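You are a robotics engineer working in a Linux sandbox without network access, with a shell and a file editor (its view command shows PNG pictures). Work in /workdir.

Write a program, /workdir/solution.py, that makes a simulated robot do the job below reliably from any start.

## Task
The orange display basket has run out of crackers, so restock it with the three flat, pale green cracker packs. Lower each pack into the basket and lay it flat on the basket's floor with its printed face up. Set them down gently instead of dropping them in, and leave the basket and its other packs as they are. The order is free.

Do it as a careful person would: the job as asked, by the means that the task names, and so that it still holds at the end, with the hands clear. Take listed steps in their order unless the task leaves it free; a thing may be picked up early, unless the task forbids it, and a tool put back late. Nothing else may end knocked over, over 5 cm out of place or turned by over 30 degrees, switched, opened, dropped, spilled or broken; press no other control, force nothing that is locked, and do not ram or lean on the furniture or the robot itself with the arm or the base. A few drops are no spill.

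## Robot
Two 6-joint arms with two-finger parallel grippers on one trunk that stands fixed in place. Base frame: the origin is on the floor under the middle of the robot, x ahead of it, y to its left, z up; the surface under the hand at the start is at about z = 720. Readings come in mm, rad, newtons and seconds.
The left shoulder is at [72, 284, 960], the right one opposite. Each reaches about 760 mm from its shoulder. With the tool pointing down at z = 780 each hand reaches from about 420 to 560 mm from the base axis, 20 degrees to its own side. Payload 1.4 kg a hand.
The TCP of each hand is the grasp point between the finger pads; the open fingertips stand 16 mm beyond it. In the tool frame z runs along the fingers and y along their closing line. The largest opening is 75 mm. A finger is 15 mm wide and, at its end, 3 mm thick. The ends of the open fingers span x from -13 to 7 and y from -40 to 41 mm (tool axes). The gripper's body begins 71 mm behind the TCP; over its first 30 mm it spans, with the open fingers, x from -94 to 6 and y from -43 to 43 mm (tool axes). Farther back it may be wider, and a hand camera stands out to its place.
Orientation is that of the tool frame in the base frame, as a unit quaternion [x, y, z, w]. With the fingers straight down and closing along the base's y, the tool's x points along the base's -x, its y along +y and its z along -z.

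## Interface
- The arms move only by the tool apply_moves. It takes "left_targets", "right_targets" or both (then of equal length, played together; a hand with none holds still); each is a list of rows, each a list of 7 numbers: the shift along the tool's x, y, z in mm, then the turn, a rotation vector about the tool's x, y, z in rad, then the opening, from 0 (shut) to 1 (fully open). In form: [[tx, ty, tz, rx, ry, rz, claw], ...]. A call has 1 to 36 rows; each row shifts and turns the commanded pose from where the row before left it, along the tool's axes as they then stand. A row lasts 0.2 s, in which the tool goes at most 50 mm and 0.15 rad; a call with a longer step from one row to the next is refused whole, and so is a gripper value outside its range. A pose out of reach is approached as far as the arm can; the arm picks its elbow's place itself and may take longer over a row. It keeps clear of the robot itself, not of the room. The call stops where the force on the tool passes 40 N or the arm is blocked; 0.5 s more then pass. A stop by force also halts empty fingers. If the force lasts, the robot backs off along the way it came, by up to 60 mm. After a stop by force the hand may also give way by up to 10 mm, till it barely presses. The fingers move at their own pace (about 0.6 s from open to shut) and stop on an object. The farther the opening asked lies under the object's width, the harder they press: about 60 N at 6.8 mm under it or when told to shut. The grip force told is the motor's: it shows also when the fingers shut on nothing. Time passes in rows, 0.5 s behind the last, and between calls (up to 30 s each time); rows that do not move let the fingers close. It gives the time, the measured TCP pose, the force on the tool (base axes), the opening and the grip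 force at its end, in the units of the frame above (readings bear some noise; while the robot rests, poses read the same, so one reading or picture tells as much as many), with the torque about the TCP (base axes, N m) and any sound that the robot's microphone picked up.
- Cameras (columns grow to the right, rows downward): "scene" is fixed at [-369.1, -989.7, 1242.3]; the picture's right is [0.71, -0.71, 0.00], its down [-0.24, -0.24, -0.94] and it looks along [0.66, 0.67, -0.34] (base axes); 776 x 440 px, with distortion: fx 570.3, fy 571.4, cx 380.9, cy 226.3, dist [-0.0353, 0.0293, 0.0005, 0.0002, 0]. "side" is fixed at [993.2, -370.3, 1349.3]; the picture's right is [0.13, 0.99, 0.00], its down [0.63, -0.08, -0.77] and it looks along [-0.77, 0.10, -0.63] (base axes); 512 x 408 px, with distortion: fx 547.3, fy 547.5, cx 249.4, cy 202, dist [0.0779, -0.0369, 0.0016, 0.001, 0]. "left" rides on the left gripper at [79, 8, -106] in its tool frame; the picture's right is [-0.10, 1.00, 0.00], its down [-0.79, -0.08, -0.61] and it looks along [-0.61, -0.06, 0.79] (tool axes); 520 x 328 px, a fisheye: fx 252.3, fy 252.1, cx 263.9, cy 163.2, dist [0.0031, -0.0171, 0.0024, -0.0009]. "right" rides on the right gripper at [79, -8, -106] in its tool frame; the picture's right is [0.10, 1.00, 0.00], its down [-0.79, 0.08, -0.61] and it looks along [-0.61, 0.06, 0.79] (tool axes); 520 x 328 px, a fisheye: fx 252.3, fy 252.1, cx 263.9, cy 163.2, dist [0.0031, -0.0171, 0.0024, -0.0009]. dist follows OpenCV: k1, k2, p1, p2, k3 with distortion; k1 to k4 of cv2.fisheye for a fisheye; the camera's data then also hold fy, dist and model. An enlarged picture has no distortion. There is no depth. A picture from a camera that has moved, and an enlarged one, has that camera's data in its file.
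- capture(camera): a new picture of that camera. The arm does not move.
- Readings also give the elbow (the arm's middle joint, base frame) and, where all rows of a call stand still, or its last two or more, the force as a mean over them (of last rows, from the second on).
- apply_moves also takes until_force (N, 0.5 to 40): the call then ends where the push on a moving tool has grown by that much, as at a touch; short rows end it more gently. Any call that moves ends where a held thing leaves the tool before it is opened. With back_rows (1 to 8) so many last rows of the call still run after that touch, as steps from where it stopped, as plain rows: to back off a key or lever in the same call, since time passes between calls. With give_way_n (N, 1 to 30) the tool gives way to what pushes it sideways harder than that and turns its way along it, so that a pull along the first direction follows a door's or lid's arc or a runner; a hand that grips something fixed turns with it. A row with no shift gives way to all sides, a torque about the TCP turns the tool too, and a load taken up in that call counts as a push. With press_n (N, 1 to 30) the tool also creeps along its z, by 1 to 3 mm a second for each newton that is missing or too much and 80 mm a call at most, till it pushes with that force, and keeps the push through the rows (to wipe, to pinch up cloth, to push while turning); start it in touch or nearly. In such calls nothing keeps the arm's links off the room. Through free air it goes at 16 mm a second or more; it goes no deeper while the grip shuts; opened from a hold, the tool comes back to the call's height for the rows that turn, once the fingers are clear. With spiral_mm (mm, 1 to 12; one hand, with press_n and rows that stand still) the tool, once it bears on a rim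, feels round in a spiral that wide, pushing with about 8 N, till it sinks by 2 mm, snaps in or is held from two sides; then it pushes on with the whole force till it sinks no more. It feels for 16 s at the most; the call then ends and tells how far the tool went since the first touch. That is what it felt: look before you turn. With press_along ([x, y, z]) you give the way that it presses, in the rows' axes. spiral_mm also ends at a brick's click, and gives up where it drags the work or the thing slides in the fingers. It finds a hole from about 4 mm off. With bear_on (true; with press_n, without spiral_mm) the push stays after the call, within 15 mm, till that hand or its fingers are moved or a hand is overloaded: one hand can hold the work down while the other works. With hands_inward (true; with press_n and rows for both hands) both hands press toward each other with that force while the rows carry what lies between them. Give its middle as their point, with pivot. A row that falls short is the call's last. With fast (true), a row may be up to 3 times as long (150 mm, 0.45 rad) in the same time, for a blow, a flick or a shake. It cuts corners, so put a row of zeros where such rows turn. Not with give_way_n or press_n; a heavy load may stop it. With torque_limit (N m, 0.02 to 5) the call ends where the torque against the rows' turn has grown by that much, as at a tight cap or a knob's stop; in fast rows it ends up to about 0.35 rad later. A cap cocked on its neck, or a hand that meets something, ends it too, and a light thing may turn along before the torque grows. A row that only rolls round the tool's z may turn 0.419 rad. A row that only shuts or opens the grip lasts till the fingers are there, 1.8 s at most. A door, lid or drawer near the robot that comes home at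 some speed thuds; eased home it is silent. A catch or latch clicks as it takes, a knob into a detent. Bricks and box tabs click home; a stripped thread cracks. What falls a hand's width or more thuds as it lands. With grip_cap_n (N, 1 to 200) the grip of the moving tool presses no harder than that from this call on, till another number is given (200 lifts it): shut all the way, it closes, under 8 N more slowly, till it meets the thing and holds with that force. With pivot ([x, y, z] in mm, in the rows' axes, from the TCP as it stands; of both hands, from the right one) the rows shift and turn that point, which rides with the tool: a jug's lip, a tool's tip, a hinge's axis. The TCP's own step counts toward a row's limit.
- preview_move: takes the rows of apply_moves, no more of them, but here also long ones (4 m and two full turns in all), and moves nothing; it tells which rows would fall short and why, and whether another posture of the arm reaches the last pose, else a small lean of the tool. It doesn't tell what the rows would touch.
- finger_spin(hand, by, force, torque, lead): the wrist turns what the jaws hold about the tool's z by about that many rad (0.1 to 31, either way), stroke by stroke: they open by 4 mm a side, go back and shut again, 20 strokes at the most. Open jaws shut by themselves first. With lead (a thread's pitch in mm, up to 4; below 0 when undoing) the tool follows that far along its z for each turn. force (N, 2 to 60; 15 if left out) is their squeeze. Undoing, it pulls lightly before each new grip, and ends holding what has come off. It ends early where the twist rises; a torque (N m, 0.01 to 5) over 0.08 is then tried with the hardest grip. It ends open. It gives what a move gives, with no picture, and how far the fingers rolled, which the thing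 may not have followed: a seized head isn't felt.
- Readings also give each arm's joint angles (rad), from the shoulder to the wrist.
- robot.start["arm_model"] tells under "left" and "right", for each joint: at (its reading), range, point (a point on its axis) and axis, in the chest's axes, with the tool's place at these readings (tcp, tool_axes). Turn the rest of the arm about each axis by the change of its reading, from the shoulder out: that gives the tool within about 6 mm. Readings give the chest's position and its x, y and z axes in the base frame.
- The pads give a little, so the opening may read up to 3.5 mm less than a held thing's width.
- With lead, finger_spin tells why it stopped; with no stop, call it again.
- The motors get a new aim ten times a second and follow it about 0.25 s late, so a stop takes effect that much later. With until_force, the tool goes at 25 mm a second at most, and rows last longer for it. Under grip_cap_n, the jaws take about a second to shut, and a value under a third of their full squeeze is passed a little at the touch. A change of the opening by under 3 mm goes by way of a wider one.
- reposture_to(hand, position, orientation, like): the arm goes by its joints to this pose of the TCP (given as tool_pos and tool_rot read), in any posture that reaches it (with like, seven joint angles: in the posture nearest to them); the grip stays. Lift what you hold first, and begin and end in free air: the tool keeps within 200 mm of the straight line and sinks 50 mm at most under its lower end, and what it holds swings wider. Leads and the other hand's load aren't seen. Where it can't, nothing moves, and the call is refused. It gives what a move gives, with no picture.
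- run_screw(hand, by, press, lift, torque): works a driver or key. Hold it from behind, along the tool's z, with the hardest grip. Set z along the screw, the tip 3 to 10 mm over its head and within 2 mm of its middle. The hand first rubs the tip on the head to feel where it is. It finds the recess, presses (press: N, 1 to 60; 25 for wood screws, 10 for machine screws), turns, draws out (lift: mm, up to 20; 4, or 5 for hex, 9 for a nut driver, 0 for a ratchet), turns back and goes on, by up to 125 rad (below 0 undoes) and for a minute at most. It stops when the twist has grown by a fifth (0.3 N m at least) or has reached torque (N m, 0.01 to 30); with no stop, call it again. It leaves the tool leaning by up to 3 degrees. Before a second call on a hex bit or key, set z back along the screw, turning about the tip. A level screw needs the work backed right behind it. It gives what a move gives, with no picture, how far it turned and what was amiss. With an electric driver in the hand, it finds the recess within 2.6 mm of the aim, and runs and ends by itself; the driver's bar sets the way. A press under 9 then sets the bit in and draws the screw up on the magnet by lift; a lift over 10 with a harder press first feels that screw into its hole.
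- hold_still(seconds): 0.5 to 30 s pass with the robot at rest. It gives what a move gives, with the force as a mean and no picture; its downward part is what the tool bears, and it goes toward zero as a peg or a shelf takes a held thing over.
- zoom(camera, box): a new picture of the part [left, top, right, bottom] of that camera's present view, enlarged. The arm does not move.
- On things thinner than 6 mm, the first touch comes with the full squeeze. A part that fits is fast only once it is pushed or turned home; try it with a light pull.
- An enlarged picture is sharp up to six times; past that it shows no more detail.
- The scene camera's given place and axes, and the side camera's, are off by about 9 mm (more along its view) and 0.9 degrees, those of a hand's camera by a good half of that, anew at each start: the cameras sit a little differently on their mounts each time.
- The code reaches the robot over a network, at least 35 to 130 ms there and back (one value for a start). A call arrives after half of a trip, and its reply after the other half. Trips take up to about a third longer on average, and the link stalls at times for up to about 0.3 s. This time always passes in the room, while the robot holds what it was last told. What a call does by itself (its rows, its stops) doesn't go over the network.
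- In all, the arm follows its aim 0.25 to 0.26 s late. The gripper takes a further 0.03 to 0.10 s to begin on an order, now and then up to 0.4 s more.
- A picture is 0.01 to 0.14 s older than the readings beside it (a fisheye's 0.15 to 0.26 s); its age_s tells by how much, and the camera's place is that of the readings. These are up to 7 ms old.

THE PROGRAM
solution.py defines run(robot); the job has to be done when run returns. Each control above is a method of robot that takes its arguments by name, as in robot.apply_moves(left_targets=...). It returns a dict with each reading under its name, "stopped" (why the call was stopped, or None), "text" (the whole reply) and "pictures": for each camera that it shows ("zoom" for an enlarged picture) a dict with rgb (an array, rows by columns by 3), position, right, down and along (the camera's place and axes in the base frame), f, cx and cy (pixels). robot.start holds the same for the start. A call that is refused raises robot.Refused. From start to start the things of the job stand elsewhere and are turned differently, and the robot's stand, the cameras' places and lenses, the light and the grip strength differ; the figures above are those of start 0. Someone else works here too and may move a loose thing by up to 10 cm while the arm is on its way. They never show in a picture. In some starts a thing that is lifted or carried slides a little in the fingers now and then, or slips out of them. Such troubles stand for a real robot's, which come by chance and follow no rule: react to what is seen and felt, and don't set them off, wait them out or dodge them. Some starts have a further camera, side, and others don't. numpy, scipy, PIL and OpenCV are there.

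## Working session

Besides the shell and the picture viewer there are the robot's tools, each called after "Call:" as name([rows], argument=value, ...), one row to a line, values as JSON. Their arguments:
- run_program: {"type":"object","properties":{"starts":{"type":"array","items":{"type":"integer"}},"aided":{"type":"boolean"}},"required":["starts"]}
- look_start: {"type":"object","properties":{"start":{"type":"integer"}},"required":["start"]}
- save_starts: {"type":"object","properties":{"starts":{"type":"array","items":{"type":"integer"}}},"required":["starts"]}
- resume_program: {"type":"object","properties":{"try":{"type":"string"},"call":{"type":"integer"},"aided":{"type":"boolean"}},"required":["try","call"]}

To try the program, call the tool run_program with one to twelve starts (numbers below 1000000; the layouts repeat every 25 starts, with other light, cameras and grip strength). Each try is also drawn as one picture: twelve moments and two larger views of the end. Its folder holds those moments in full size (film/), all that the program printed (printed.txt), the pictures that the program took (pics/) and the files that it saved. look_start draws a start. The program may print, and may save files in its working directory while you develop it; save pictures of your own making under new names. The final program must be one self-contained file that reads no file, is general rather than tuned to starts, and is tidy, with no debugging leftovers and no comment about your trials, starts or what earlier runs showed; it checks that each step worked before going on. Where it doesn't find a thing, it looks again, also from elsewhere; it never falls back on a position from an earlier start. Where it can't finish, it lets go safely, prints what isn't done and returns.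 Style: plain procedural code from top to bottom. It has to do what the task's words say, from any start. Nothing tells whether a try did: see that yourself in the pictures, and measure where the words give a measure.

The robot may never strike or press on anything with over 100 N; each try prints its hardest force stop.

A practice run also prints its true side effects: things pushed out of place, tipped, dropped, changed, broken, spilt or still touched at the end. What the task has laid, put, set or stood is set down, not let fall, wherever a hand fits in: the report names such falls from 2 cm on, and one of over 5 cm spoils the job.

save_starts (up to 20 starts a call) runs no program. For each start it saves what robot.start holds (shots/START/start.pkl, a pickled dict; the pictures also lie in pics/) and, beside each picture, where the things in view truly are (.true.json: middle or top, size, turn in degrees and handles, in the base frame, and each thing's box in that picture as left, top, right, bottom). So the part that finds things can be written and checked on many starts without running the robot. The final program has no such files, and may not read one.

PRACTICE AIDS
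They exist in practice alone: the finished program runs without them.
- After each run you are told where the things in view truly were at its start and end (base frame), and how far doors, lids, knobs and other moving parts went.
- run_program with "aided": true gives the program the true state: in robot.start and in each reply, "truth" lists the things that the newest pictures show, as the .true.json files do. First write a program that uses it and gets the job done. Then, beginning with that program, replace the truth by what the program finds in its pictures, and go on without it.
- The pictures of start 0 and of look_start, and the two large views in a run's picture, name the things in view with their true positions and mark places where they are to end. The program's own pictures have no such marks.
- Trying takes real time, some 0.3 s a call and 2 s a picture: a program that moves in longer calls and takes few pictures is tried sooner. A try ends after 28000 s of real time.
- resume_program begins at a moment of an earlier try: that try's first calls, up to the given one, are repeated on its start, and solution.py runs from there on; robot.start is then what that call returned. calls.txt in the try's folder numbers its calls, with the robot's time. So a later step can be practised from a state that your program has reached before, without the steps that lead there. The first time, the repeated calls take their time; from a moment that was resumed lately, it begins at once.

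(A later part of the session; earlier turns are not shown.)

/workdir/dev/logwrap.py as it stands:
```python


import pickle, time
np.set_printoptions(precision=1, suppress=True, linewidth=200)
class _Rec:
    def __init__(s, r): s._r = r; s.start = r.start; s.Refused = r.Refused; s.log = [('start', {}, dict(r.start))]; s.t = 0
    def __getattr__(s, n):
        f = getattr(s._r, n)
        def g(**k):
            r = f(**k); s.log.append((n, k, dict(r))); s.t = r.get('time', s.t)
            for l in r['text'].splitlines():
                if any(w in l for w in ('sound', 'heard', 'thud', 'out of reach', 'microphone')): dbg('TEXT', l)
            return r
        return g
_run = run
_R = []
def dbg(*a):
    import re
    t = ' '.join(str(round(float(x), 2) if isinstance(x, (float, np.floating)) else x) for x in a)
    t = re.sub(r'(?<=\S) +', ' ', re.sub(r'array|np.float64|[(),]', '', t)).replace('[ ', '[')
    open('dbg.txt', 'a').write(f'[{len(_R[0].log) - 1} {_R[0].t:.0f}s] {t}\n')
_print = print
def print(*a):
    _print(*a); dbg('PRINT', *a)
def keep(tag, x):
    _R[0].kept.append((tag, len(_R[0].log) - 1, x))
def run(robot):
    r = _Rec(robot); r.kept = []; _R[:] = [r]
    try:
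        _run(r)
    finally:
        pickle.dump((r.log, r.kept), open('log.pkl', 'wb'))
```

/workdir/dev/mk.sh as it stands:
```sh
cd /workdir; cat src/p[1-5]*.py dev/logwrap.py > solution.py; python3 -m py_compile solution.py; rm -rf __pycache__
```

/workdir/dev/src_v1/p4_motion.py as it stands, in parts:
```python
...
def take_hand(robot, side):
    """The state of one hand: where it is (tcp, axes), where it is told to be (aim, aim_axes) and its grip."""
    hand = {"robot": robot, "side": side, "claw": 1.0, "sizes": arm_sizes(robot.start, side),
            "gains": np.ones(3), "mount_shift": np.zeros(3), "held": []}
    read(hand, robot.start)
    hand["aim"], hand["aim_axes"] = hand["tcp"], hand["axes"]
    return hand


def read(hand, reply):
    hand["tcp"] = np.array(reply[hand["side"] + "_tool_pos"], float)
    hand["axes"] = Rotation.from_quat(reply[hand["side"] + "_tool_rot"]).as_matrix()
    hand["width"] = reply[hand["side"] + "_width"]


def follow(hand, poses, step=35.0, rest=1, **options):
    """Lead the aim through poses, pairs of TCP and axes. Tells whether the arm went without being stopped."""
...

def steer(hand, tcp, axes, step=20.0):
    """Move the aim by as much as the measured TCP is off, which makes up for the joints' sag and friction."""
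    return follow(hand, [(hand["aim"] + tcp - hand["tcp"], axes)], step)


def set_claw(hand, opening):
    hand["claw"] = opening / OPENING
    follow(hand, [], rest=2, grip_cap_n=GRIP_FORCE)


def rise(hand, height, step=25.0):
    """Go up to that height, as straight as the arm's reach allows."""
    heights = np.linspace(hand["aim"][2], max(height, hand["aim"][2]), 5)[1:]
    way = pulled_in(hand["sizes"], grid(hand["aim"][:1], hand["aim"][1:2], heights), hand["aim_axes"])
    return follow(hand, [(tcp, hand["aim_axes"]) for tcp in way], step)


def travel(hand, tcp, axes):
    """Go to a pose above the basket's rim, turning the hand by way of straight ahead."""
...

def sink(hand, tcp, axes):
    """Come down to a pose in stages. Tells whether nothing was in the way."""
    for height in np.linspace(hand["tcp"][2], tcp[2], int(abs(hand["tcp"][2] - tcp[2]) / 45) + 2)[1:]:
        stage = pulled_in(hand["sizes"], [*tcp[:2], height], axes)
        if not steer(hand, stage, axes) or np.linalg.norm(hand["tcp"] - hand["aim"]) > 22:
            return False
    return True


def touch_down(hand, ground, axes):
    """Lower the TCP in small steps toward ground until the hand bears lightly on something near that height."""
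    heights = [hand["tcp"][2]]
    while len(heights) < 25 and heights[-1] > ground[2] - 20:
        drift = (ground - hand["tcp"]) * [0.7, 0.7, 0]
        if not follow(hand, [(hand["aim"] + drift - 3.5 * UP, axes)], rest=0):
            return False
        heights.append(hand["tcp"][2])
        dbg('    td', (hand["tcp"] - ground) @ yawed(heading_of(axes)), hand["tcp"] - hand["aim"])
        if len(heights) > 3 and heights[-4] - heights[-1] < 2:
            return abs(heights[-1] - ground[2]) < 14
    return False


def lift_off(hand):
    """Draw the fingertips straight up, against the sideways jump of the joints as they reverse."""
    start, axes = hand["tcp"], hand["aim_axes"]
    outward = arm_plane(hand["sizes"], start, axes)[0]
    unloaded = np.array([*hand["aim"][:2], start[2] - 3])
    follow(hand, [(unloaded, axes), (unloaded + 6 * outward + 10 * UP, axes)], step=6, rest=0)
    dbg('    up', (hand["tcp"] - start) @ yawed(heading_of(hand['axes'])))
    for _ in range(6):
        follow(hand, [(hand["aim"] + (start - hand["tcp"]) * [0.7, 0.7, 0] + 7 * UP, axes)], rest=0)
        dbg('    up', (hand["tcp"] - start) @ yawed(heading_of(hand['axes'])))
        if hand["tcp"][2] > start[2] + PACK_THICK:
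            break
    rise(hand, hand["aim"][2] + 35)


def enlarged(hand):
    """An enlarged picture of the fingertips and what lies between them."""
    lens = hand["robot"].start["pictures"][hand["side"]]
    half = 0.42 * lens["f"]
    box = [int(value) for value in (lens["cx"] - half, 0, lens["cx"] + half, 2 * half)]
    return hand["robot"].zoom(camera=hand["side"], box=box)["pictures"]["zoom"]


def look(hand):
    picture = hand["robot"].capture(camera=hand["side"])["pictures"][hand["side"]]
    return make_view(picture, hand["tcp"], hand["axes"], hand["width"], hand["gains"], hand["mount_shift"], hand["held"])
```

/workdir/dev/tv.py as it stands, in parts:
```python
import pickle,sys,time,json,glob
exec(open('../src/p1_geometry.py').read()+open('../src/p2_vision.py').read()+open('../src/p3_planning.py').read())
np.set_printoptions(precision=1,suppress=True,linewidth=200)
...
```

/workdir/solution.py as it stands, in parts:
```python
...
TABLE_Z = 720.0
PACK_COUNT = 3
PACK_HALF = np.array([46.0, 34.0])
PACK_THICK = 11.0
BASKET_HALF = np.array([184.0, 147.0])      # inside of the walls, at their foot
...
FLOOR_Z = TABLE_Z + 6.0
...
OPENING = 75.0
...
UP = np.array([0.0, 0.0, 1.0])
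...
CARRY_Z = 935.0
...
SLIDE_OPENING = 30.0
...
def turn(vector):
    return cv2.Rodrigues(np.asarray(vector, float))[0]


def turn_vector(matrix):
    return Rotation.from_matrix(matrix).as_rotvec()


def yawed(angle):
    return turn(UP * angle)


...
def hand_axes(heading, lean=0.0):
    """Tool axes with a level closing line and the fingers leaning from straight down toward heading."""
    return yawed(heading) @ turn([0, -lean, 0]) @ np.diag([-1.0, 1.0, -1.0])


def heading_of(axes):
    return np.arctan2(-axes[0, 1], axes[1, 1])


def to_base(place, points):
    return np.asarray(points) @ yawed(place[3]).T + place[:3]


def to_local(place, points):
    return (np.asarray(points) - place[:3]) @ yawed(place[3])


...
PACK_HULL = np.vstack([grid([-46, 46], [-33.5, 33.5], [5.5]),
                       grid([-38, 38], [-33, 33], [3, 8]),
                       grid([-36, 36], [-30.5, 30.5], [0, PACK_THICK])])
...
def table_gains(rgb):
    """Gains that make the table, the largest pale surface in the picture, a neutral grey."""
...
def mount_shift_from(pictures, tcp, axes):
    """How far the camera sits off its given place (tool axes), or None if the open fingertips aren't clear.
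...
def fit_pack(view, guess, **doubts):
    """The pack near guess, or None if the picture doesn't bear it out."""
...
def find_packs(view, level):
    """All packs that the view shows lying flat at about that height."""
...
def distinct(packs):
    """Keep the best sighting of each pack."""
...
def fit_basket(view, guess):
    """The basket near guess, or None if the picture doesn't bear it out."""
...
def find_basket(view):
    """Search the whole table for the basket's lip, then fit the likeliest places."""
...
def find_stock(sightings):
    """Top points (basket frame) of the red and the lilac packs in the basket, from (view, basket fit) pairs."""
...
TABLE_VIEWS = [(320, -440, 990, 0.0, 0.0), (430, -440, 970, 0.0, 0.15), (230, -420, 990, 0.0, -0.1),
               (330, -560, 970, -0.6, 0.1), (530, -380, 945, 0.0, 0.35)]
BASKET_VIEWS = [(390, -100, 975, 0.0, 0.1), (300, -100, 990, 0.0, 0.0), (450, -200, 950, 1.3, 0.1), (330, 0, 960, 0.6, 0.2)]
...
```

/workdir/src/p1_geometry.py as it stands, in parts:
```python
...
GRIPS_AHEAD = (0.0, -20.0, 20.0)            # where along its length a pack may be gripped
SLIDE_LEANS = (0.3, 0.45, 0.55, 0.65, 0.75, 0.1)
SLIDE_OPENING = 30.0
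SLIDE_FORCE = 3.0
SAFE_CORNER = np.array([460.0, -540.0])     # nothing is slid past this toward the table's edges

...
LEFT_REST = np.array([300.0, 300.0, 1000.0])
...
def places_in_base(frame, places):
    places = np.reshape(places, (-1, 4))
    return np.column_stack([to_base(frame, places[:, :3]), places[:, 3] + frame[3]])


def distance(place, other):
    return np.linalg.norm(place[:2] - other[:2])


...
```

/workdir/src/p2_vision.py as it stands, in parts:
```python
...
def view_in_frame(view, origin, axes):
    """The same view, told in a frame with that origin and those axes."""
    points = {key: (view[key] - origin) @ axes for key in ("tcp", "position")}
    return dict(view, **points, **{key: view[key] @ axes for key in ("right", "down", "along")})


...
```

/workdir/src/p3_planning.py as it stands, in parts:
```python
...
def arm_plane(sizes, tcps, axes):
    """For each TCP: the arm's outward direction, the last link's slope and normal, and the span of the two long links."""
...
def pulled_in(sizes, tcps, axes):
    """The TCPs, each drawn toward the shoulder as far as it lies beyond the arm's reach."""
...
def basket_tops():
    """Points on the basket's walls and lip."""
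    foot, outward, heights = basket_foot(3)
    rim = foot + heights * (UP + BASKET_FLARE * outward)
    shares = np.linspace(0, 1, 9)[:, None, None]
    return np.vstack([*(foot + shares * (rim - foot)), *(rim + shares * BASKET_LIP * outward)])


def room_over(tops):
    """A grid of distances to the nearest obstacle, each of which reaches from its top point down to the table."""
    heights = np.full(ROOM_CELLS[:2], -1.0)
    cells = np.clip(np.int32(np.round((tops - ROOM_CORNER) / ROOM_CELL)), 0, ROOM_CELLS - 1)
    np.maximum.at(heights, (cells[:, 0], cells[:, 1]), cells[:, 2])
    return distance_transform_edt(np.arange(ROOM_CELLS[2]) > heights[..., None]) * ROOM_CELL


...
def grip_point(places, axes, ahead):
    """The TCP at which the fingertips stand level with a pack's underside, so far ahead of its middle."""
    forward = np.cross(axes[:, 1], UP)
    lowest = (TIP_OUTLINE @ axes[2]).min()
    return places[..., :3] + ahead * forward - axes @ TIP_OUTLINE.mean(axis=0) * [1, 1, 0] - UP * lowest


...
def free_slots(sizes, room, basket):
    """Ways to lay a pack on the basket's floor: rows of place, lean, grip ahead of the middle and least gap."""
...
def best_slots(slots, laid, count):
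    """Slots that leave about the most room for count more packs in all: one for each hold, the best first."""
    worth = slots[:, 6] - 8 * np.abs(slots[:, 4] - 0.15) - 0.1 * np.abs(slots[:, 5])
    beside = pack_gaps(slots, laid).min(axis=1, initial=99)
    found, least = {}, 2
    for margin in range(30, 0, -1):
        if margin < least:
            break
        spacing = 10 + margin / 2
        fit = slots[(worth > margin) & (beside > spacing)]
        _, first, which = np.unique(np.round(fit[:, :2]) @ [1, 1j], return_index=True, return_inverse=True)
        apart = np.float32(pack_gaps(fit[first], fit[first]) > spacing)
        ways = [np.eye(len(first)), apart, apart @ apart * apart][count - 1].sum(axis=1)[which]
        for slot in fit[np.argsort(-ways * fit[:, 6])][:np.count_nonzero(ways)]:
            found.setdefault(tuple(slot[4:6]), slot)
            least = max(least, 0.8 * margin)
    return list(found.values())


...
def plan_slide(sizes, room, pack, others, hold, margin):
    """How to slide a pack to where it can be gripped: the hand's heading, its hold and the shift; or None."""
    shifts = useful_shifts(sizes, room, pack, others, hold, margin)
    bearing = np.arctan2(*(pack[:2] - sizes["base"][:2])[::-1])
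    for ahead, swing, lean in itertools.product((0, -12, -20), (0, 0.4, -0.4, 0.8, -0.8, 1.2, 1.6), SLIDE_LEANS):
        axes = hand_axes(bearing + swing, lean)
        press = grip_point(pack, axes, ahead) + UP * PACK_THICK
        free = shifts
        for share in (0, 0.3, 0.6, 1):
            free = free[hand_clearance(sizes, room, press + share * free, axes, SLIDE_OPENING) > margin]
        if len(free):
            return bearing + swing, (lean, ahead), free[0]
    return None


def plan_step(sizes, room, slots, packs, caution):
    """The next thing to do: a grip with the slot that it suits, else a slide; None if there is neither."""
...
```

```bash
cd /workdir && python3 - <<'E'
p='src/p3_planning.py'; s=open(p).read()
s=s.replace('spacing = 10 + margin / 2','spacing = 7 + 0.65 * margin')
open(p,'w').write(s)
p='src/p4_motion.py'; s=open(p).read()
a=s.index('def steer'); b=s.index('def set_claw')
s=s[:a]+s[b:]
a=s.index('def sink'); b=s.index('def enlarged')
s=s[:a]+'''def sink(hand, tcp, axes):
    """Come down to a pose in stages. Tells whether nothing was in the way.

    The aim moves by as much as the measured TCP is off, which makes up for the joints' sag and friction.
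    """
    for height in np.linspace(hand["tcp"][2], tcp[2], int(abs(hand["tcp"][2] - tcp[2]) / 35) + 2)[1:]:
        shift = np.minimum(pulled_in(hand["sizes"], [*tcp[:2], height], axes) - hand["tcp"], [np.inf, np.inf, 0])
        if not follow(hand, [(hand["aim"] + shift, axes)], step=20) or np.linalg.norm(hand["tcp"] - hand["aim"]) > 22:
            dbg('    BLOCKED', hand['tcp'], hand['tcp'] - hand['aim'])
            return False
        dbg('    sink', hand['tcp'] - tcp, hand['tcp'] - hand['aim'])
    return True


def touch_down(hand, ground, axes):
    """Lower the TCP in small steps toward ground until the hand bears lightly on something near that height."""
    heights = [hand["tcp"][2] - ground[2]]
    while len(heights) < 25 and heights[-1] > -20:
        drift = (ground - hand["tcp"]) * [0.7, 0.7, 0]
        if not follow(hand, [(hand["aim"] + drift - 3.5 * UP, axes)], rest=0):
            return False
        heights.append(hand["tcp"][2] - ground[2])
        dbg('    td', (hand["tcp"] - ground) @ yawed(heading_of(axes)), hand["tcp"] - hand["aim"])
        steps = 3 if heights[-1] < 9 else 6
        if len(heights) > steps and heights[-1 - steps] - heights[-1] < 2:
            return abs(heights[-1]) < 15
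    return False


def lift_off(hand):
    """Draw the fingertips straight up, against the sideways jump of the joints as they reverse."""
    start, axes = hand["tcp"], hand["aim_axes"]
    outward = arm_plane(hand["sizes"], start, axes)[0]
    unloaded = np.array([*hand["aim"][:2], start[2] - 3])
    follow(hand, [(unloaded, axes), (unloaded + 6 * outward + 10 * UP, axes)], step=6, rest=0)
    dbg('    up', (hand["tcp"] - start) @ yawed(heading_of(hand['axes'])))
    for _ in range(6):
        follow(hand, [(hand["aim"] + (start - hand["tcp"]) * [0.7, 0.7, 0] + 7 * UP, axes)], rest=0)
        dbg('    up', (hand["tcp"] - start) @ yawed(heading_of(hand['axes'])))
        if hand["tcp"][2] > start[2] + PACK_THICK:
            break


'''+s[b:]
open(p,'w').write(s)
E
cat > src/p5_job.py <<'E'


# ---------------------------------------------------------------- surveying

def look_from(hand, x, y, z, heading, lean):
    travel(hand, np.array([x, y, z], float), hand_axes(heading, lean))
    return look(hand)


def calibrate(hand):
    """Learn the camera's colour cast from the table, and how it sits on the hand from the fingertips."""
    pictures, gains = [], []
    for pose in TABLE_VIEWS:
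        gains.append(table_gains(look_from(hand, *pose)["rgb"]))
        pictures.append(enlarged(hand))
        shift = mount_shift_from(pictures, hand["tcp"], hand["axes"])
        if len(pictures) > 1 and shift is not None:
            hand["gains"], hand["mount_shift"] = np.median(gains, axis=0), shift
            keep('cal', (hand['gains'], shift)); dbg('cal', np.ravel(gains) * 100, shift)
            return True
    return False


def view_basket(hand, basket, heading):
    """Look down into the basket from one side. Gives the view and the basket's fit, if it is there."""
    x, y, _ = basket[:3] + yawed(heading) @ [-60, 0, 0]
    view = look_from(hand, x, y, CARRY_Z + 10, heading, 0.05)
    return view, fit_basket(view, basket)


def survey_basket(hand):
    """The basket's place, and views and cracker packs in its frame; None if it isn't to be seen."""
    for pose in BASKET_VIEWS:
        view = look_from(hand, *pose)
        first = find_basket(view)
        if first:
            break
    else:
        return None
    sightings = [(view, first)] + [view_basket(hand, first["place"], heading) for heading in (1.4, -1.0)]
    views, places = [], []
    for view, fit in sightings:
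        dbg('  sight', fit and (fit['place'][:3], np.degrees(fit['place'][3:]), np.degrees(fit['tilt'][:2]), np.array([fit['seen'], fit['matched'], fit['overlap']]) * 100))
        if fit:
            origin = view["tcp"] + turn(fit["tilt"]) @ (fit["place"][:3] - view["tcp"])
            views.append(view_in_frame(view, origin, turn(fit["tilt"]) @ yawed(fit["place"][3])))
            places.append([*fit["place"][:2], TABLE_Z, fit["place"][3]])
    packs = [pack for view in views
             for pack in find_packs(view, -BASKET_HALF - 20, BASKET_HALF + 20, FLOOR_Z - TABLE_Z, height_doubt=1, tilt_doubt=0.005)]
    dbg('  inside', [(p['place'][:2], round(p['place'][3], 2), round(p['matched'], 2)) for p in packs])
    keep('views', views)
    return np.mean(places, axis=0), views, np.reshape([pack["place"] for pack in distinct(packs)], (-1, 4))


def survey_table(hand, basket, wanted):
    """Places of the packs outside the basket, nearest first. Looks from elsewhere while some are missing."""
    packs = []
    for pose in TABLE_VIEWS:
        seen = find_packs(look_from(hand, *pose), (150, -800), (900, 300), TABLE_Z)
        packs = distinct(packs + [fit for fit in seen if np.any(np.abs(to_local(basket, fit["place"][:3])[:2]) > BASKET_HALF)])
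        dbg('  table', [(p['place'][:2], round(p['place'][3], 2), round(p['matched'], 2)) for p in seen])
        if sum(fit["matched"] > 0.65 for fit in packs) >= wanted:
            break
    return np.reshape(sorted([*fit["place"][:2], TABLE_Z, fit["place"][3]] for fit in packs), (-1, 4))


def find_slots(sizes, basket, views, laid, count):
    """The room round the basket's parts and its stock, and the best slots for the next pack, if there are any."""
    for packs, glare_reach in [(count, 80), (count, 0), (1, 0)]:
        room = room_over(to_base(basket, np.vstack([basket_tops(), find_stock(views, glare_reach)])))
        slots = best_slots(free_slots(sizes, room, basket), places_in_base(basket, laid), packs)
        keep('stock', find_stock(views, glare_reach))
        if slots and (slots[0][6] > 8 or not glare_reach):
            break
    return room, slots


# ---------------------------------------------------------------- handling packs

def home_in(hand, place, pose_for, heights):
    """Come down over a pack, finding it anew at each height. Gives its last fit, or None if it is gone."""
    fit = {"place": place, "tilt": np.zeros(3)}
    tcp, axes = pose_for(fit)
    if not travel(hand, np.array([*tcp[:2], CARRY_Z]), axes):
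        return None
    for height in heights:
        if not sink(hand, tcp + UP * height, axes):
            hand["caution"] += 6
            return None
        fit = fit_pack(look(hand), fit["place"])
        dbg('  home', height, fit and (fit['place'][:3], np.degrees(fit['place'][3:]), np.degrees(fit['tilt'][:2]), round(float(fit['matched']), 2), (pose_for(fit)[0] - hand['tcp']) @ yawed(heading_of(axes))))
        if not fit or distance(fit["place"], place) > 35:
            return None
        tcp, axes = pose_for(fit)
    return fit


def slide(hand, place, heading, hold, shift):
    """Set the fingertips on a pack and draw it over the table."""
    lean, ahead = hold

    def pose_for(fit):
        axes = hand_axes(heading, lean)
        return grip_point(fit["place"], axes, ahead) + UP * PACK_THICK, turn(fit["tilt"]) @ axes

    fit = home_in(hand, place, pose_for, np.geomspace(np.interp(lean, [0.3, 0.75], [100, 30]), 18, 3))
    if fit:
        tcp, axes = pose_for(fit)
        set_claw(hand, SLIDE_OPENING)
        if touch_down(hand, tcp, axes):
            n = int(np.linalg.norm(shift) / 30) + 1
            for _ in range(n):
                follow(hand, [(hand["aim"] + shift / n, axes)], step=12, rest=0)
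                dbg('    slide', hand['tcp'], hand['tcp'] - hand['aim'], _R[0].log[-1][2]['right_force'])
        lift_off(hand)
        set_claw(hand, OPENING)


def holding(hand):
    return hand["claw"] == 0 and abs(hand["width"] - 2 * PACK_HALF[1] + 1.5) < 4.5


def pick(hand, place, hold):
    """Grip a pack by its long sides and raise it a little. Gives the hand's pose at the grip, or None."""
    lean, ahead = hold

    def pose_for(fit):
        axes = hand_axes(fit["place"][3], lean)
        return grip_point(fit["place"], axes, ahead), turn(fit["tilt"]) @ axes

    fit = home_in(hand, place, pose_for, np.geomspace(np.interp(lean, [0.3, 0.75], [110, 50]), 29, 3))
    if not fit:
        return None
    tcp, axes = pose_for(fit)
    down = touch_down(hand, tcp, axes)
    fit = fit_pack(look(hand), fit["place"])
    dbg('  down', down, fit and ((pose_for(fit)[0] - hand["tcp"]) @ yawed(heading_of(axes)), np.degrees(turn_vector(hand['axes'].T @ pose_for(fit)[1]))))
    if down and fit and np.all(np.abs((pose_for(fit)[0] - hand["tcp"]) @ yawed(heading_of(axes))) < [10, 5, 7]):
        set_claw(hand, 0)
        dbg('  grip', hand['width'])
        if not holding(hand):
            set_claw(hand, OPENING)
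    tcp = hand["tcp"]
    lift_off(hand)
    return (tcp, axes) if holding(hand) else None


def hold_is_true(hand, hold):
    """Whether the pack is still in the fingers, and sits there as it was gripped."""
    lean, ahead = hold
    if not holding(hand):
        return False
    offset = grip_point(np.zeros(3), hand_axes(0, lean), ahead)
    level = hand["axes"] @ hand_axes(0, lean).T
    hand["held"] = []
    fit = fit_pack(view_in_frame(look(hand), hand["tcp"] - level @ offset, level), np.zeros(4), tilt_doubt=0.15)
    dbg('  hold', hand['width'], fit and (fit['place'][:3], np.degrees(fit['place'][3:]), np.degrees(fit['tilt'][:2]), round(float(fit['matched']), 2)))
    hand["held"] = [(PACK_HULL * 1.1 - offset) @ hand_axes(0, lean)]
    return bool(fit) and np.all(np.abs(fit["place"]) < [12, 5, 7, 0.15]) and np.linalg.norm(fit["tilt"]) < 0.25


def let_go(hand):
    set_claw(hand, OPENING)
    hand["held"] = []


def set_down(hand, tcp, axes, at_any_touch=False):
    """Lower the held pack until it bears on the ground under that pose, then let go. Tells whether it did."""
    if hand["tcp"][2] > tcp[2] + 35 and not sink(hand, tcp + UP * 25, axes) and not at_any_touch:
        return False
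    down = (touch_down(hand, tcp, axes) or at_any_touch) and holding(hand)
    dbg('  floor', down, hand['tcp'] - tcp)
    if down:
        let_go(hand)
    lift_off(hand)
    return down


def basket_has_stayed(hand, basket):
    """Check the basket's place from where the hand is, and in doubt from over its middle."""
    def agrees(fit):
        dbg('  basket', fit and ((fit['place'] - basket)[:3], np.degrees((fit['place'] - basket)[3:]), np.degrees(fit['tilt'][:2]), np.array([fit['seen'], fit['matched'], fit['overlap']]) * 100))
        keep('laybasket', fit)
        return bool(fit) and distance(fit["place"], basket) < 18 and abs(fit["place"][3] - basket[3]) < 0.1

    return agrees(fit_basket(look(hand), basket)) or agrees(view_basket(hand, basket, 0.0)[1])


def move_pack(hand, place, basket, slot):
    """Take a pack from its place to a slot on the basket's floor; in trouble, put it back."""
    hold = slot[4:6]
    source = pick(hand, place, hold)
    if source:
        axes = hand_axes(slot[3], hold[0])
        tcp = grip_point(slot, axes, hold[1])
        above = np.array([*tcp[:2], CARRY_Z])
        keep('slot', (basket, slot))
        if (hold_is_true(hand, hold) and travel(hand, above, axes) and basket_has_stayed(hand, basket)
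                and travel(hand, above, axes) and hold_is_true(hand, hold) and set_down(hand, tcp, axes)):
            keep('laid', (basket, slot))
            return True
        if holding(hand):
            print("The pack can't be laid as planned, so it goes back on the table.")
            if distance(hand["tcp"], source[0]) > 30:
                travel(hand, np.array([*source[0][:2], CARRY_Z]), source[1])
            set_down(hand, *source, at_any_touch=True)
    let_go(hand)
    return False


# ---------------------------------------------------------------- the job

def restock(hand):
    """Lay the packs in the basket one by one. Gives what isn't done, or None."""
    if not calibrate(hand):
        return "the hand's camera doesn't show the fingertips clearly, so no pack was moved"
    survey = None
    for _ in range(20):
        if not survey:
            survey = survey_basket(hand)
            if not survey:
                return "the basket isn't to be seen"
            basket, views, laid = survey
            missing = PACK_COUNT - len(laid)
            dbg('basket', basket, 'laid', laid.ravel())
            keep('survey', (basket, laid))
            if missing <= 0:
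                return None
            room, slots = find_slots(hand["sizes"], basket, views, laid, missing)
            if not slots:
                return f"the basket's floor has no room within reach for {missing} more"
        packs = survey_table(hand, basket, missing)
        if not len(packs):
            return f"{missing} of the packs can't be found"
        step = plan_step(hand["sizes"], room, slots, packs, hand["caution"])
        dbg('step', step, step and 'slot' in step and to_local(basket, step['slot'][:3]))
        if not step:
            return f"{len(packs)} of the packs can't be reached"
        if "slide" in step:
            slide(hand, step["pack"], *step["slide"])
        else:
            move_pack(hand, step["pack"], basket, step["slot"])
            survey = None
    return "not all packs could be laid in the basket"


def run(robot):
    left = take_hand(robot, "left")
    rise(left, LEFT_REST[2])
    travel(left, LEFT_REST, hand_axes(0))
    hand = take_hand(robot, "right")
    undone = restock(hand)
    look_from(hand, *TABLE_VIEWS[0])
    print(f"Not done: {undone}." if undone else "All three cracker packs lie on the basket's floor.")
E
sed -i 's/"mount_shift": np.zeros(3), "held": \[\]}/"mount_shift": np.zeros(3), "held": [], "caution": 0.0}/' src/p4_motion.py
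cat > dev/e6.py <<'E'

def run(robot):
    global SLIDE_OPENING
    hand = take_hand(robot, "right")
    calibrate(hand)
    basket = np.array([520., -78, 720, 0])
    for lean, opening, extra, sh in [(0.75, 30, 0, -40), (0.75, 30, 14, -40), (0.75, 4, 0, -40), (0.65, 30, 0, -40), (0.55, 30, 0, -40), (0.45, 30, 0, 40)]:
        packs = survey_table(hand, basket, 3)
        place = packs[np.argmin(packs[:, 1])]
        if place[0] < 500: sh = 40
        print('pack', place)
        heading = np.arctan2(*(place[:2] - hand['sizes']["base"][:2])[::-1])
        def pose_for(fit):
            axes = hand_axes(heading, lean)
            return grip_point(fit["place"], axes, 0) + UP * PACK_THICK, turn(fit["tilt"]) @ axes
        fit = home_in(hand, place, pose_for, np.geomspace(np.interp(lean, [0.3, 0.75], [100, 30]), 18, 3))
        if not fit: print('lost'); continue
        tcp, axes = pose_for(fit)
        set_claw(hand, opening)
        d = touch_down(hand, tcp, axes)
        follow(hand, [(hand["aim"] - extra * UP, axes)], step=5)
        robot.zoom(camera='scene', box=[250, 200, 650, 430])
        shift = yawed(heading) @ [sh, 0, 0]
        for _ in range(2):
            follow(hand, [(hand["aim"] + shift / 2, axes)], step=12, rest=0)
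            dbg('    slide', hand['tcp'] - tcp, hand['tcp'] - hand['aim'], _R[0].log[-1][2]['right_force'])
        moved = hand['tcp'] - tcp
        lift_off(hand); set_claw(hand, OPENING)
        f = find_packs(look(hand), (150, -800), (900, 300), TABLE_Z)
        print(lean, opening, extra, d, 'hand', moved, 'pack', [(x['place'] - fit['place'])[:2] for x in f if distance(x['place'], place) < 70])
E
cat src/p[1-5]*.py dev/e6.py dev/logwrap.py > solution.py
```

```text
(no output)
```

Call:
run_program(starts=[1,21], aided=true)

```text
start 1: the program ran to its end; ended at 206 s after 196 calls; force stops 0; side effects: none; picture: runs/010_start1/film.png
truly, at the start (base frame, mm): cracker pack middle [415.0, -424.0, 725.0], turned 174.0 degrees; orange display basket top [507.0, -106.0, 726.0], turned 179.0 degrees; cracker pack middle [535.0, -396.0, 725.0], turned 173.0 degrees; cracker pack middle [589.0, -504.0, 725.0], turned 98.0 degrees; display basket middle [507.0, -111.0, 802.0], turned 179.0 degrees; tea biscuit pack middle [558.0, 5.0, 759.0], turned 179.0 degrees; crisp bag middle [455.0, 209.0, 741.0], turned -89.0 degrees; sandwich biscuit pack middle [607.0, -26.0, 753.0], turned 178.0 degrees; sandwich biscuit pack middle [612.0, -11.0, 753.0], turned 177.0 degrees; sandwich biscuit pack middle [614.0, -214.0, 753.0], turned 177.0 degrees; sandwich biscuit pack middle [616.0, -89.0, 753.0], turned 178.0 degrees; sandwich biscuit pack middle [618.0, -58.0, 753.0], turned 178.0 degrees; sandwich biscuit pack middle [615.0, -105.0, 753.0], turned 178.0 degrees; sandwich biscuit pack middle [620.0, -73.0, 753.0], turned 178.0 degrees; sandwich biscuit pack middle [620.0, -42.0, 753.0], turned 177.0 degrees; sandwich biscuit pack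 middle [611.0, -198.0, 753.0], turned 177.0 degrees
truly, at the end (base frame, mm): cracker pack middle [415.0, -424.0, 725.0], turned 174.0 degrees; orange display basket top [507.0, -106.0, 726.0], turned 179.0 degrees; cracker pack middle [534.0, -393.0, 725.0], turned 176.0 degrees; cracker pack middle [562.0, -492.0, 725.0], turned 99.0 degrees; kitchen scale middle [760.0, -550.0, 729.0], turned 90.0 degrees; sandwich biscuit pack middle [614.0, -214.0, 753.0], turned 177.0 degrees; spray bottle middle [825.0, -395.0, 855.0], turned 70.0 degrees; display basket middle [507.0, -111.0, 802.0], turned 179.0 degrees; sandwich biscuit pack middle [611.0, -198.0, 753.0], turned 177.0 degrees; sandwich biscuit pack middle [614.0, -183.0, 753.0], turned 177.0 degrees; spray bottle trigger middle [812.0, -430.0, 945.0], turned to -0.0 degrees (shut 0.0, open 20.0); sandwich biscuit pack middle [616.0, -167.0, 753.0], turned 177.0 degrees; tea biscuit pack middle [558.0, 5.0, 759.0], turned 179.0 degrees; sandwich biscuit pack middle [616.0, -151.0, 753.0], turned 177.0 degrees; sandwich biscuit pack middle [619.0, -136.0, 753.0], turned 178.0 degrees; crisp bag middle [455.0, 209.0, 741.0], turned -89.0 degrees
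truly, parts that move: spray bottle trigger turns from 0 (shut) to 20 (open) degrees: -0 at the start, -0 to -0 on the way, -0 at the end; kitchen scale tare button slides from 0 (shut) to 2 (open) mm: -0 at the start, -0 to -0 on the way, -0 at the end
pack [ 593.9 -501.7  720.     1.7]
0.75 30 0 True hand [-24.3   8.5   1.8] pack [array([0.3, 1.8])]
pack [ 593.  -501.6  720.     1.7]
0.75 30 14 True hand [-13.4   5.8   0.3] pack [array([4.2, 0.2])]
pack [ 594.7 -501.9  720.     1.7]
0.75 4 0 True hand [-22.8   8.8   1.3] pack [array([ 5.6, -2.5])]
pack [ 599.4 -504.6  720.     1.8]
0.65 30 0 True hand [-21.5   9.    1.4] pack [array([-33.4,  13.1])]
pack [ 567.9 -491.1  720.     1.8]
0.55 30 0 True hand [-19.8   7.4   1.3] pack [array([-37.1,  14.8])]
pack [ 530.6 -474.   720.     1.7]
0.45 30 0 True hand [ 39.2 -14.9   2. ] pack [array([ 37.9, -13.4])]

start 21: the program ran to its end; ended at 206 s after 199 calls; force stops 0; side effects: none; picture: runs/010_start21/film.png
truly, at the start (base frame, mm): cracker pack middle [453.0, -512.0, 725.0], turned 101.0 degrees; orange display basket top [529.0, -111.0, 726.0], turned 6.0 degrees; cracker pack middle [602.0, -383.0, 725.0], turned -144.0 degrees; cracker pack middle [622.0, -496.0, 725.0], turned -170.0 degrees; sandwich biscuit pack middle [409.0, -17.0, 753.0], turned 5.0 degrees; sandwich biscuit pack middle [413.0, -32.0, 753.0], turned 5.0 degrees; sandwich biscuit pack middle [413.0, -48.0, 753.0], turned 5.0 degrees; sandwich biscuit pack middle [413.0, -64.0, 753.0], turned 5.0 degrees; sandwich biscuit pack middle [415.0, -79.0, 753.0], turned 5.0 degrees; sandwich biscuit pack middle [414.0, -95.0, 753.0], turned 5.0 degrees; sandwich biscuit pack middle [416.0, -110.0, 753.0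], turned 5.0 degrees; sandwich biscuit pack middle [422.0, -126.0, 753.0], turned 5.0 degrees; sandwich biscuit pack middle [423.0, -141.0, 753.0], turned 5.0 degrees; sandwich biscuit pack middle [421.0, -157.0, 753.0], turned 5.0 degrees; sandwich biscuit pack middle [425.0, -172.0, 753.0], turned 5.0 degrees; tea biscuit pack middle [400.0, -262.0, 759.0], turned 6.0 degrees
truly, at the end (base frame, mm): cracker pack middle [556.0, -560.0, 725.0], turned 110.0 degrees; orange display basket top [529.0, -111.0, 726.0], turned 6.0 degrees; cracker pack middle [602.0, -383.0, 725.0], turned -144.0 degrees; cracker pack middle [624.0, -496.0, 725.0], turned -168.0 degrees; sandwich biscuit pack middle [409.0, -17.0, 753.0], turned 5.0 degrees; sandwich biscuit pack middle [413.0, -32.0, 753.0], turned 5.0 degrees; sandwich biscuit pack middle [413.0, -48.0, 753.0], turned 5.0 degrees; sandwich biscuit pack middle [413.0, -64.0, 753.0], turned 5.0 degrees; sandwich biscuit pack middle [415.0, -79.0, 753.0], turned 5.0 degrees; sandwich biscuit pack middle [414.0, -95.0, 753.0], turned 5.0 degrees; sandwich biscuit pack middle [416.0, -110.0, 753.0], turned 5.0 degrees; sandwich biscuit pack middle [422.0, -126.0, 753.0], turned 5.0 degrees; kitchen scale middle [810.0, -550.0, 729.0], turned 90.0 degrees; sandwich biscuit pack middle [423.0, -141.0, 753.0], turned 5.0 degrees; sandwich biscuit pack middle [421.0, -157.0, 753.0], turned 5.0 degrees; sandwich biscuit pack middle [425.0, -172.0, 753.0], turned 5.0 degrees
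pack [ 452.5 -507.1  720.     1.7]
0.75 30 0 True hand [ 39.4 -21.3   1.2] pack [array([ 5.6, -4.3])]
pack [ 461.9 -505.9  720.     1.7]
0.75 30 14 True hand [ 41.8 -22.5  -8.9] pack [array([-11.3,  11.6])]
pack [ 446.2 -498.8  720.     1.9]
0.75 4 0 True hand [ 39.9 -20.4   1.8] pack [array([ 3.2, -2.7])]
pack [ 450.8 -499.7  720.     1.9]
0.65 30 0 True hand [ 41.  -20.6   1.6] pack [array([ 35.3, -18.6])]
pack [ 488.9 -517.7  720.     1.9]
0.55 30 0 True hand [ 38.6 -20.4   1.9] pack [array([ 36.4, -19.6])]
pack [ 527.6 -534.1  720.     1.9]
0.45 30 0 True hand [ 35.9 -18.8   1.5] pack [array([ 33.8, -15.8])]
```

```bash
cd /workdir && python3 - <<'E'
p='src/p1_geometry.py'; s=open(p).read()
s=s.replace('''SLIDE_LEANS = (0.3, 0.45, 0.55, 0.65, 0.75, 0.1)
SLIDE_OPENING = 30.0
SLIDE_FORCE = 3.0
''','''SLIDE_HOLDS = [(0.3, 0), (0.45, 0), (0.55, 0), (0.1, 0), (0.55, -14), (0.65, -10), (0.65, -18), (0.65, -25)]
SLIDE_OPENING = 30.0
''')
open(p,'w').write(s)
p='src/p3_planning.py'; s=open(p).read()
s=s.replace('''for ahead, swing, lean in itertools.product((0, -12, -20), (0, 0.4, -0.4, 0.8, -0.8, 1.2, 1.6), SLIDE_LEANS):''','''for (lean, ahead), swing in itertools.product(SLIDE_HOLDS, (0, 0.3, -0.3, 0.7, -0.7, 1.1, 1.5)):''')
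open(p,'w').write(s)
E
sh dev/mk.sh; cd dev; python3 ts.py 0 0 | grep -n 'NONE\|l0.65'; python3 ts.py 1 1 | grep 'NONE\|l0.65'
```

```text
1:0  G(l0.0 a0 g19) G(l0.3 a-20 g21) S(h1.4 l0.65 a-18 -15,-60) G(l0.2 a-20 g17) 0.5s
3:27  G(l0.5 a0 g15) G(l0.0 a20 g31) S(h0.6 l0.65 a-10 -135,-30) G(l0.0 a0 g18) 0.6s
5:4  G(l0.2 a0 g17) S(h1.3 l0.55 a-14 -75,-105) G(l0.3 a0 g17) S(h0.5 l0.65 a-18 -75,-15) G(l0.2 a0 g26) 1.0s
6:5  G(l0.2 a0 g17) G(l0.4 a-20 g17) S(h1.0 l0.65 a-25 -90,-45) G(l0.2 a0 g17) 0.5s
12:11  G(l0.3 a-20 g23) S(h1.3 l0.55 a-14 0,-60) G(l0.1 a20 g19) S(h0.6 l0.65 a-25 -120,-30) G(l0.2 a-20 g22) 1.7s
15:14  G(l0.0 a20 g23) G(l0.5 a0 g23) S(h-0.1 l0.65 a-10 -135,-105) G(l0.4 a0 g14) 0.2s
18:17  G(l0.3 a-20 g22) G(l0.3 a0 g21) S(h1.3 l0.65 a-10 0,-60) G(l0.0 a20 g46) 0.5s
23:22  G(l0.1 a20 g23) S(h1.2 l0.55 a0 45,-120) G(l0.2 a0 g18) S(h0.9 l0.65 a-25 -60,-30) G(l0.3 a-20 g23) 1.0s
24:23  G(l0.5 a0 g15) G(l0.1 a0 g18) S(h-0.1 l0.65 a-10 -180,-15) G(l0.2 a-20 g33) 0.6s
1  G(l0.1 a-20 g22) MOVE G(l0.2 a0 g18) S(h-0.3 l0.65 a-10 -135,-15) G(l0.3 a-20 g35) 0.3s
27  MOVE G(l0.0 a0 g17) S(h-0.3 l0.3 a0 -60,30) G(l0.3 a-20 g22) S(h0.6 l0.65 a-25 -150,-75) G(l0.2 a0 g27) 1.0s
4  MOVE G(l0.2 a0 g18) G(l0.3 a-20 g28) S(h0.5 l0.65 a-25 -150,-15) G(l0.0 a20 g23) 0.2s
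5  G(l0.2 a0 g18) MOVE G(l0.3 a-20 g23) S(h1.0 l0.65 a-25 -90,-75) G(l0.1 a-20 g39) 0.5s
7  G(l0.2 a0 g18) G(l0.5 a-20 g28) MOVE S(h1.4 l0.65 a-10 15,-30) G(l0.2 a0 g23) 0.3s
9  G(l0.2 a0 g17) G(l0.1 a-20 g23) MOVE S(h0.9 l0.65 a-18 -15,-45) G(l0.2 a-20 g18) 0.4s
11  MOVE G(l0.1 a0 g23) S(h1.3 l0.55 a-14 0,-60) G(l0.2 a0 g18) S(h0.6 l0.65 a-25 -120,-45) G(l0.4 a-20 g23) 0.4s
14  G(l0.5 a-20 g23) MOVE G(l0.1 a20 g17) S(h0.2 l0.65 a-10 -165,-60) G(l0.1 a0 g13) 1.6s
17  MOVE G(l0.0 a0 g18) G(l0.1 a-20 g18) S(h1.3 l0.65 a-18 0,-60) G(l0.5 a0 g30) 0.6s
22  MOVE G(l0.0 a20 g23) S(h1.2 l0.55 a0 30,-105) G(l0.2 a0 g16) S(h1.0 l0.65 a-25 -60,-30) G(l0.3 a-20 g23) 2.1s
23  G(l0.5 a0 g15) MOVE G(l0.2 a0 g18) S(h-0.2 l0.65 a-18 -165,-90) G(l0.2 a-20 g37) 0.5s
```

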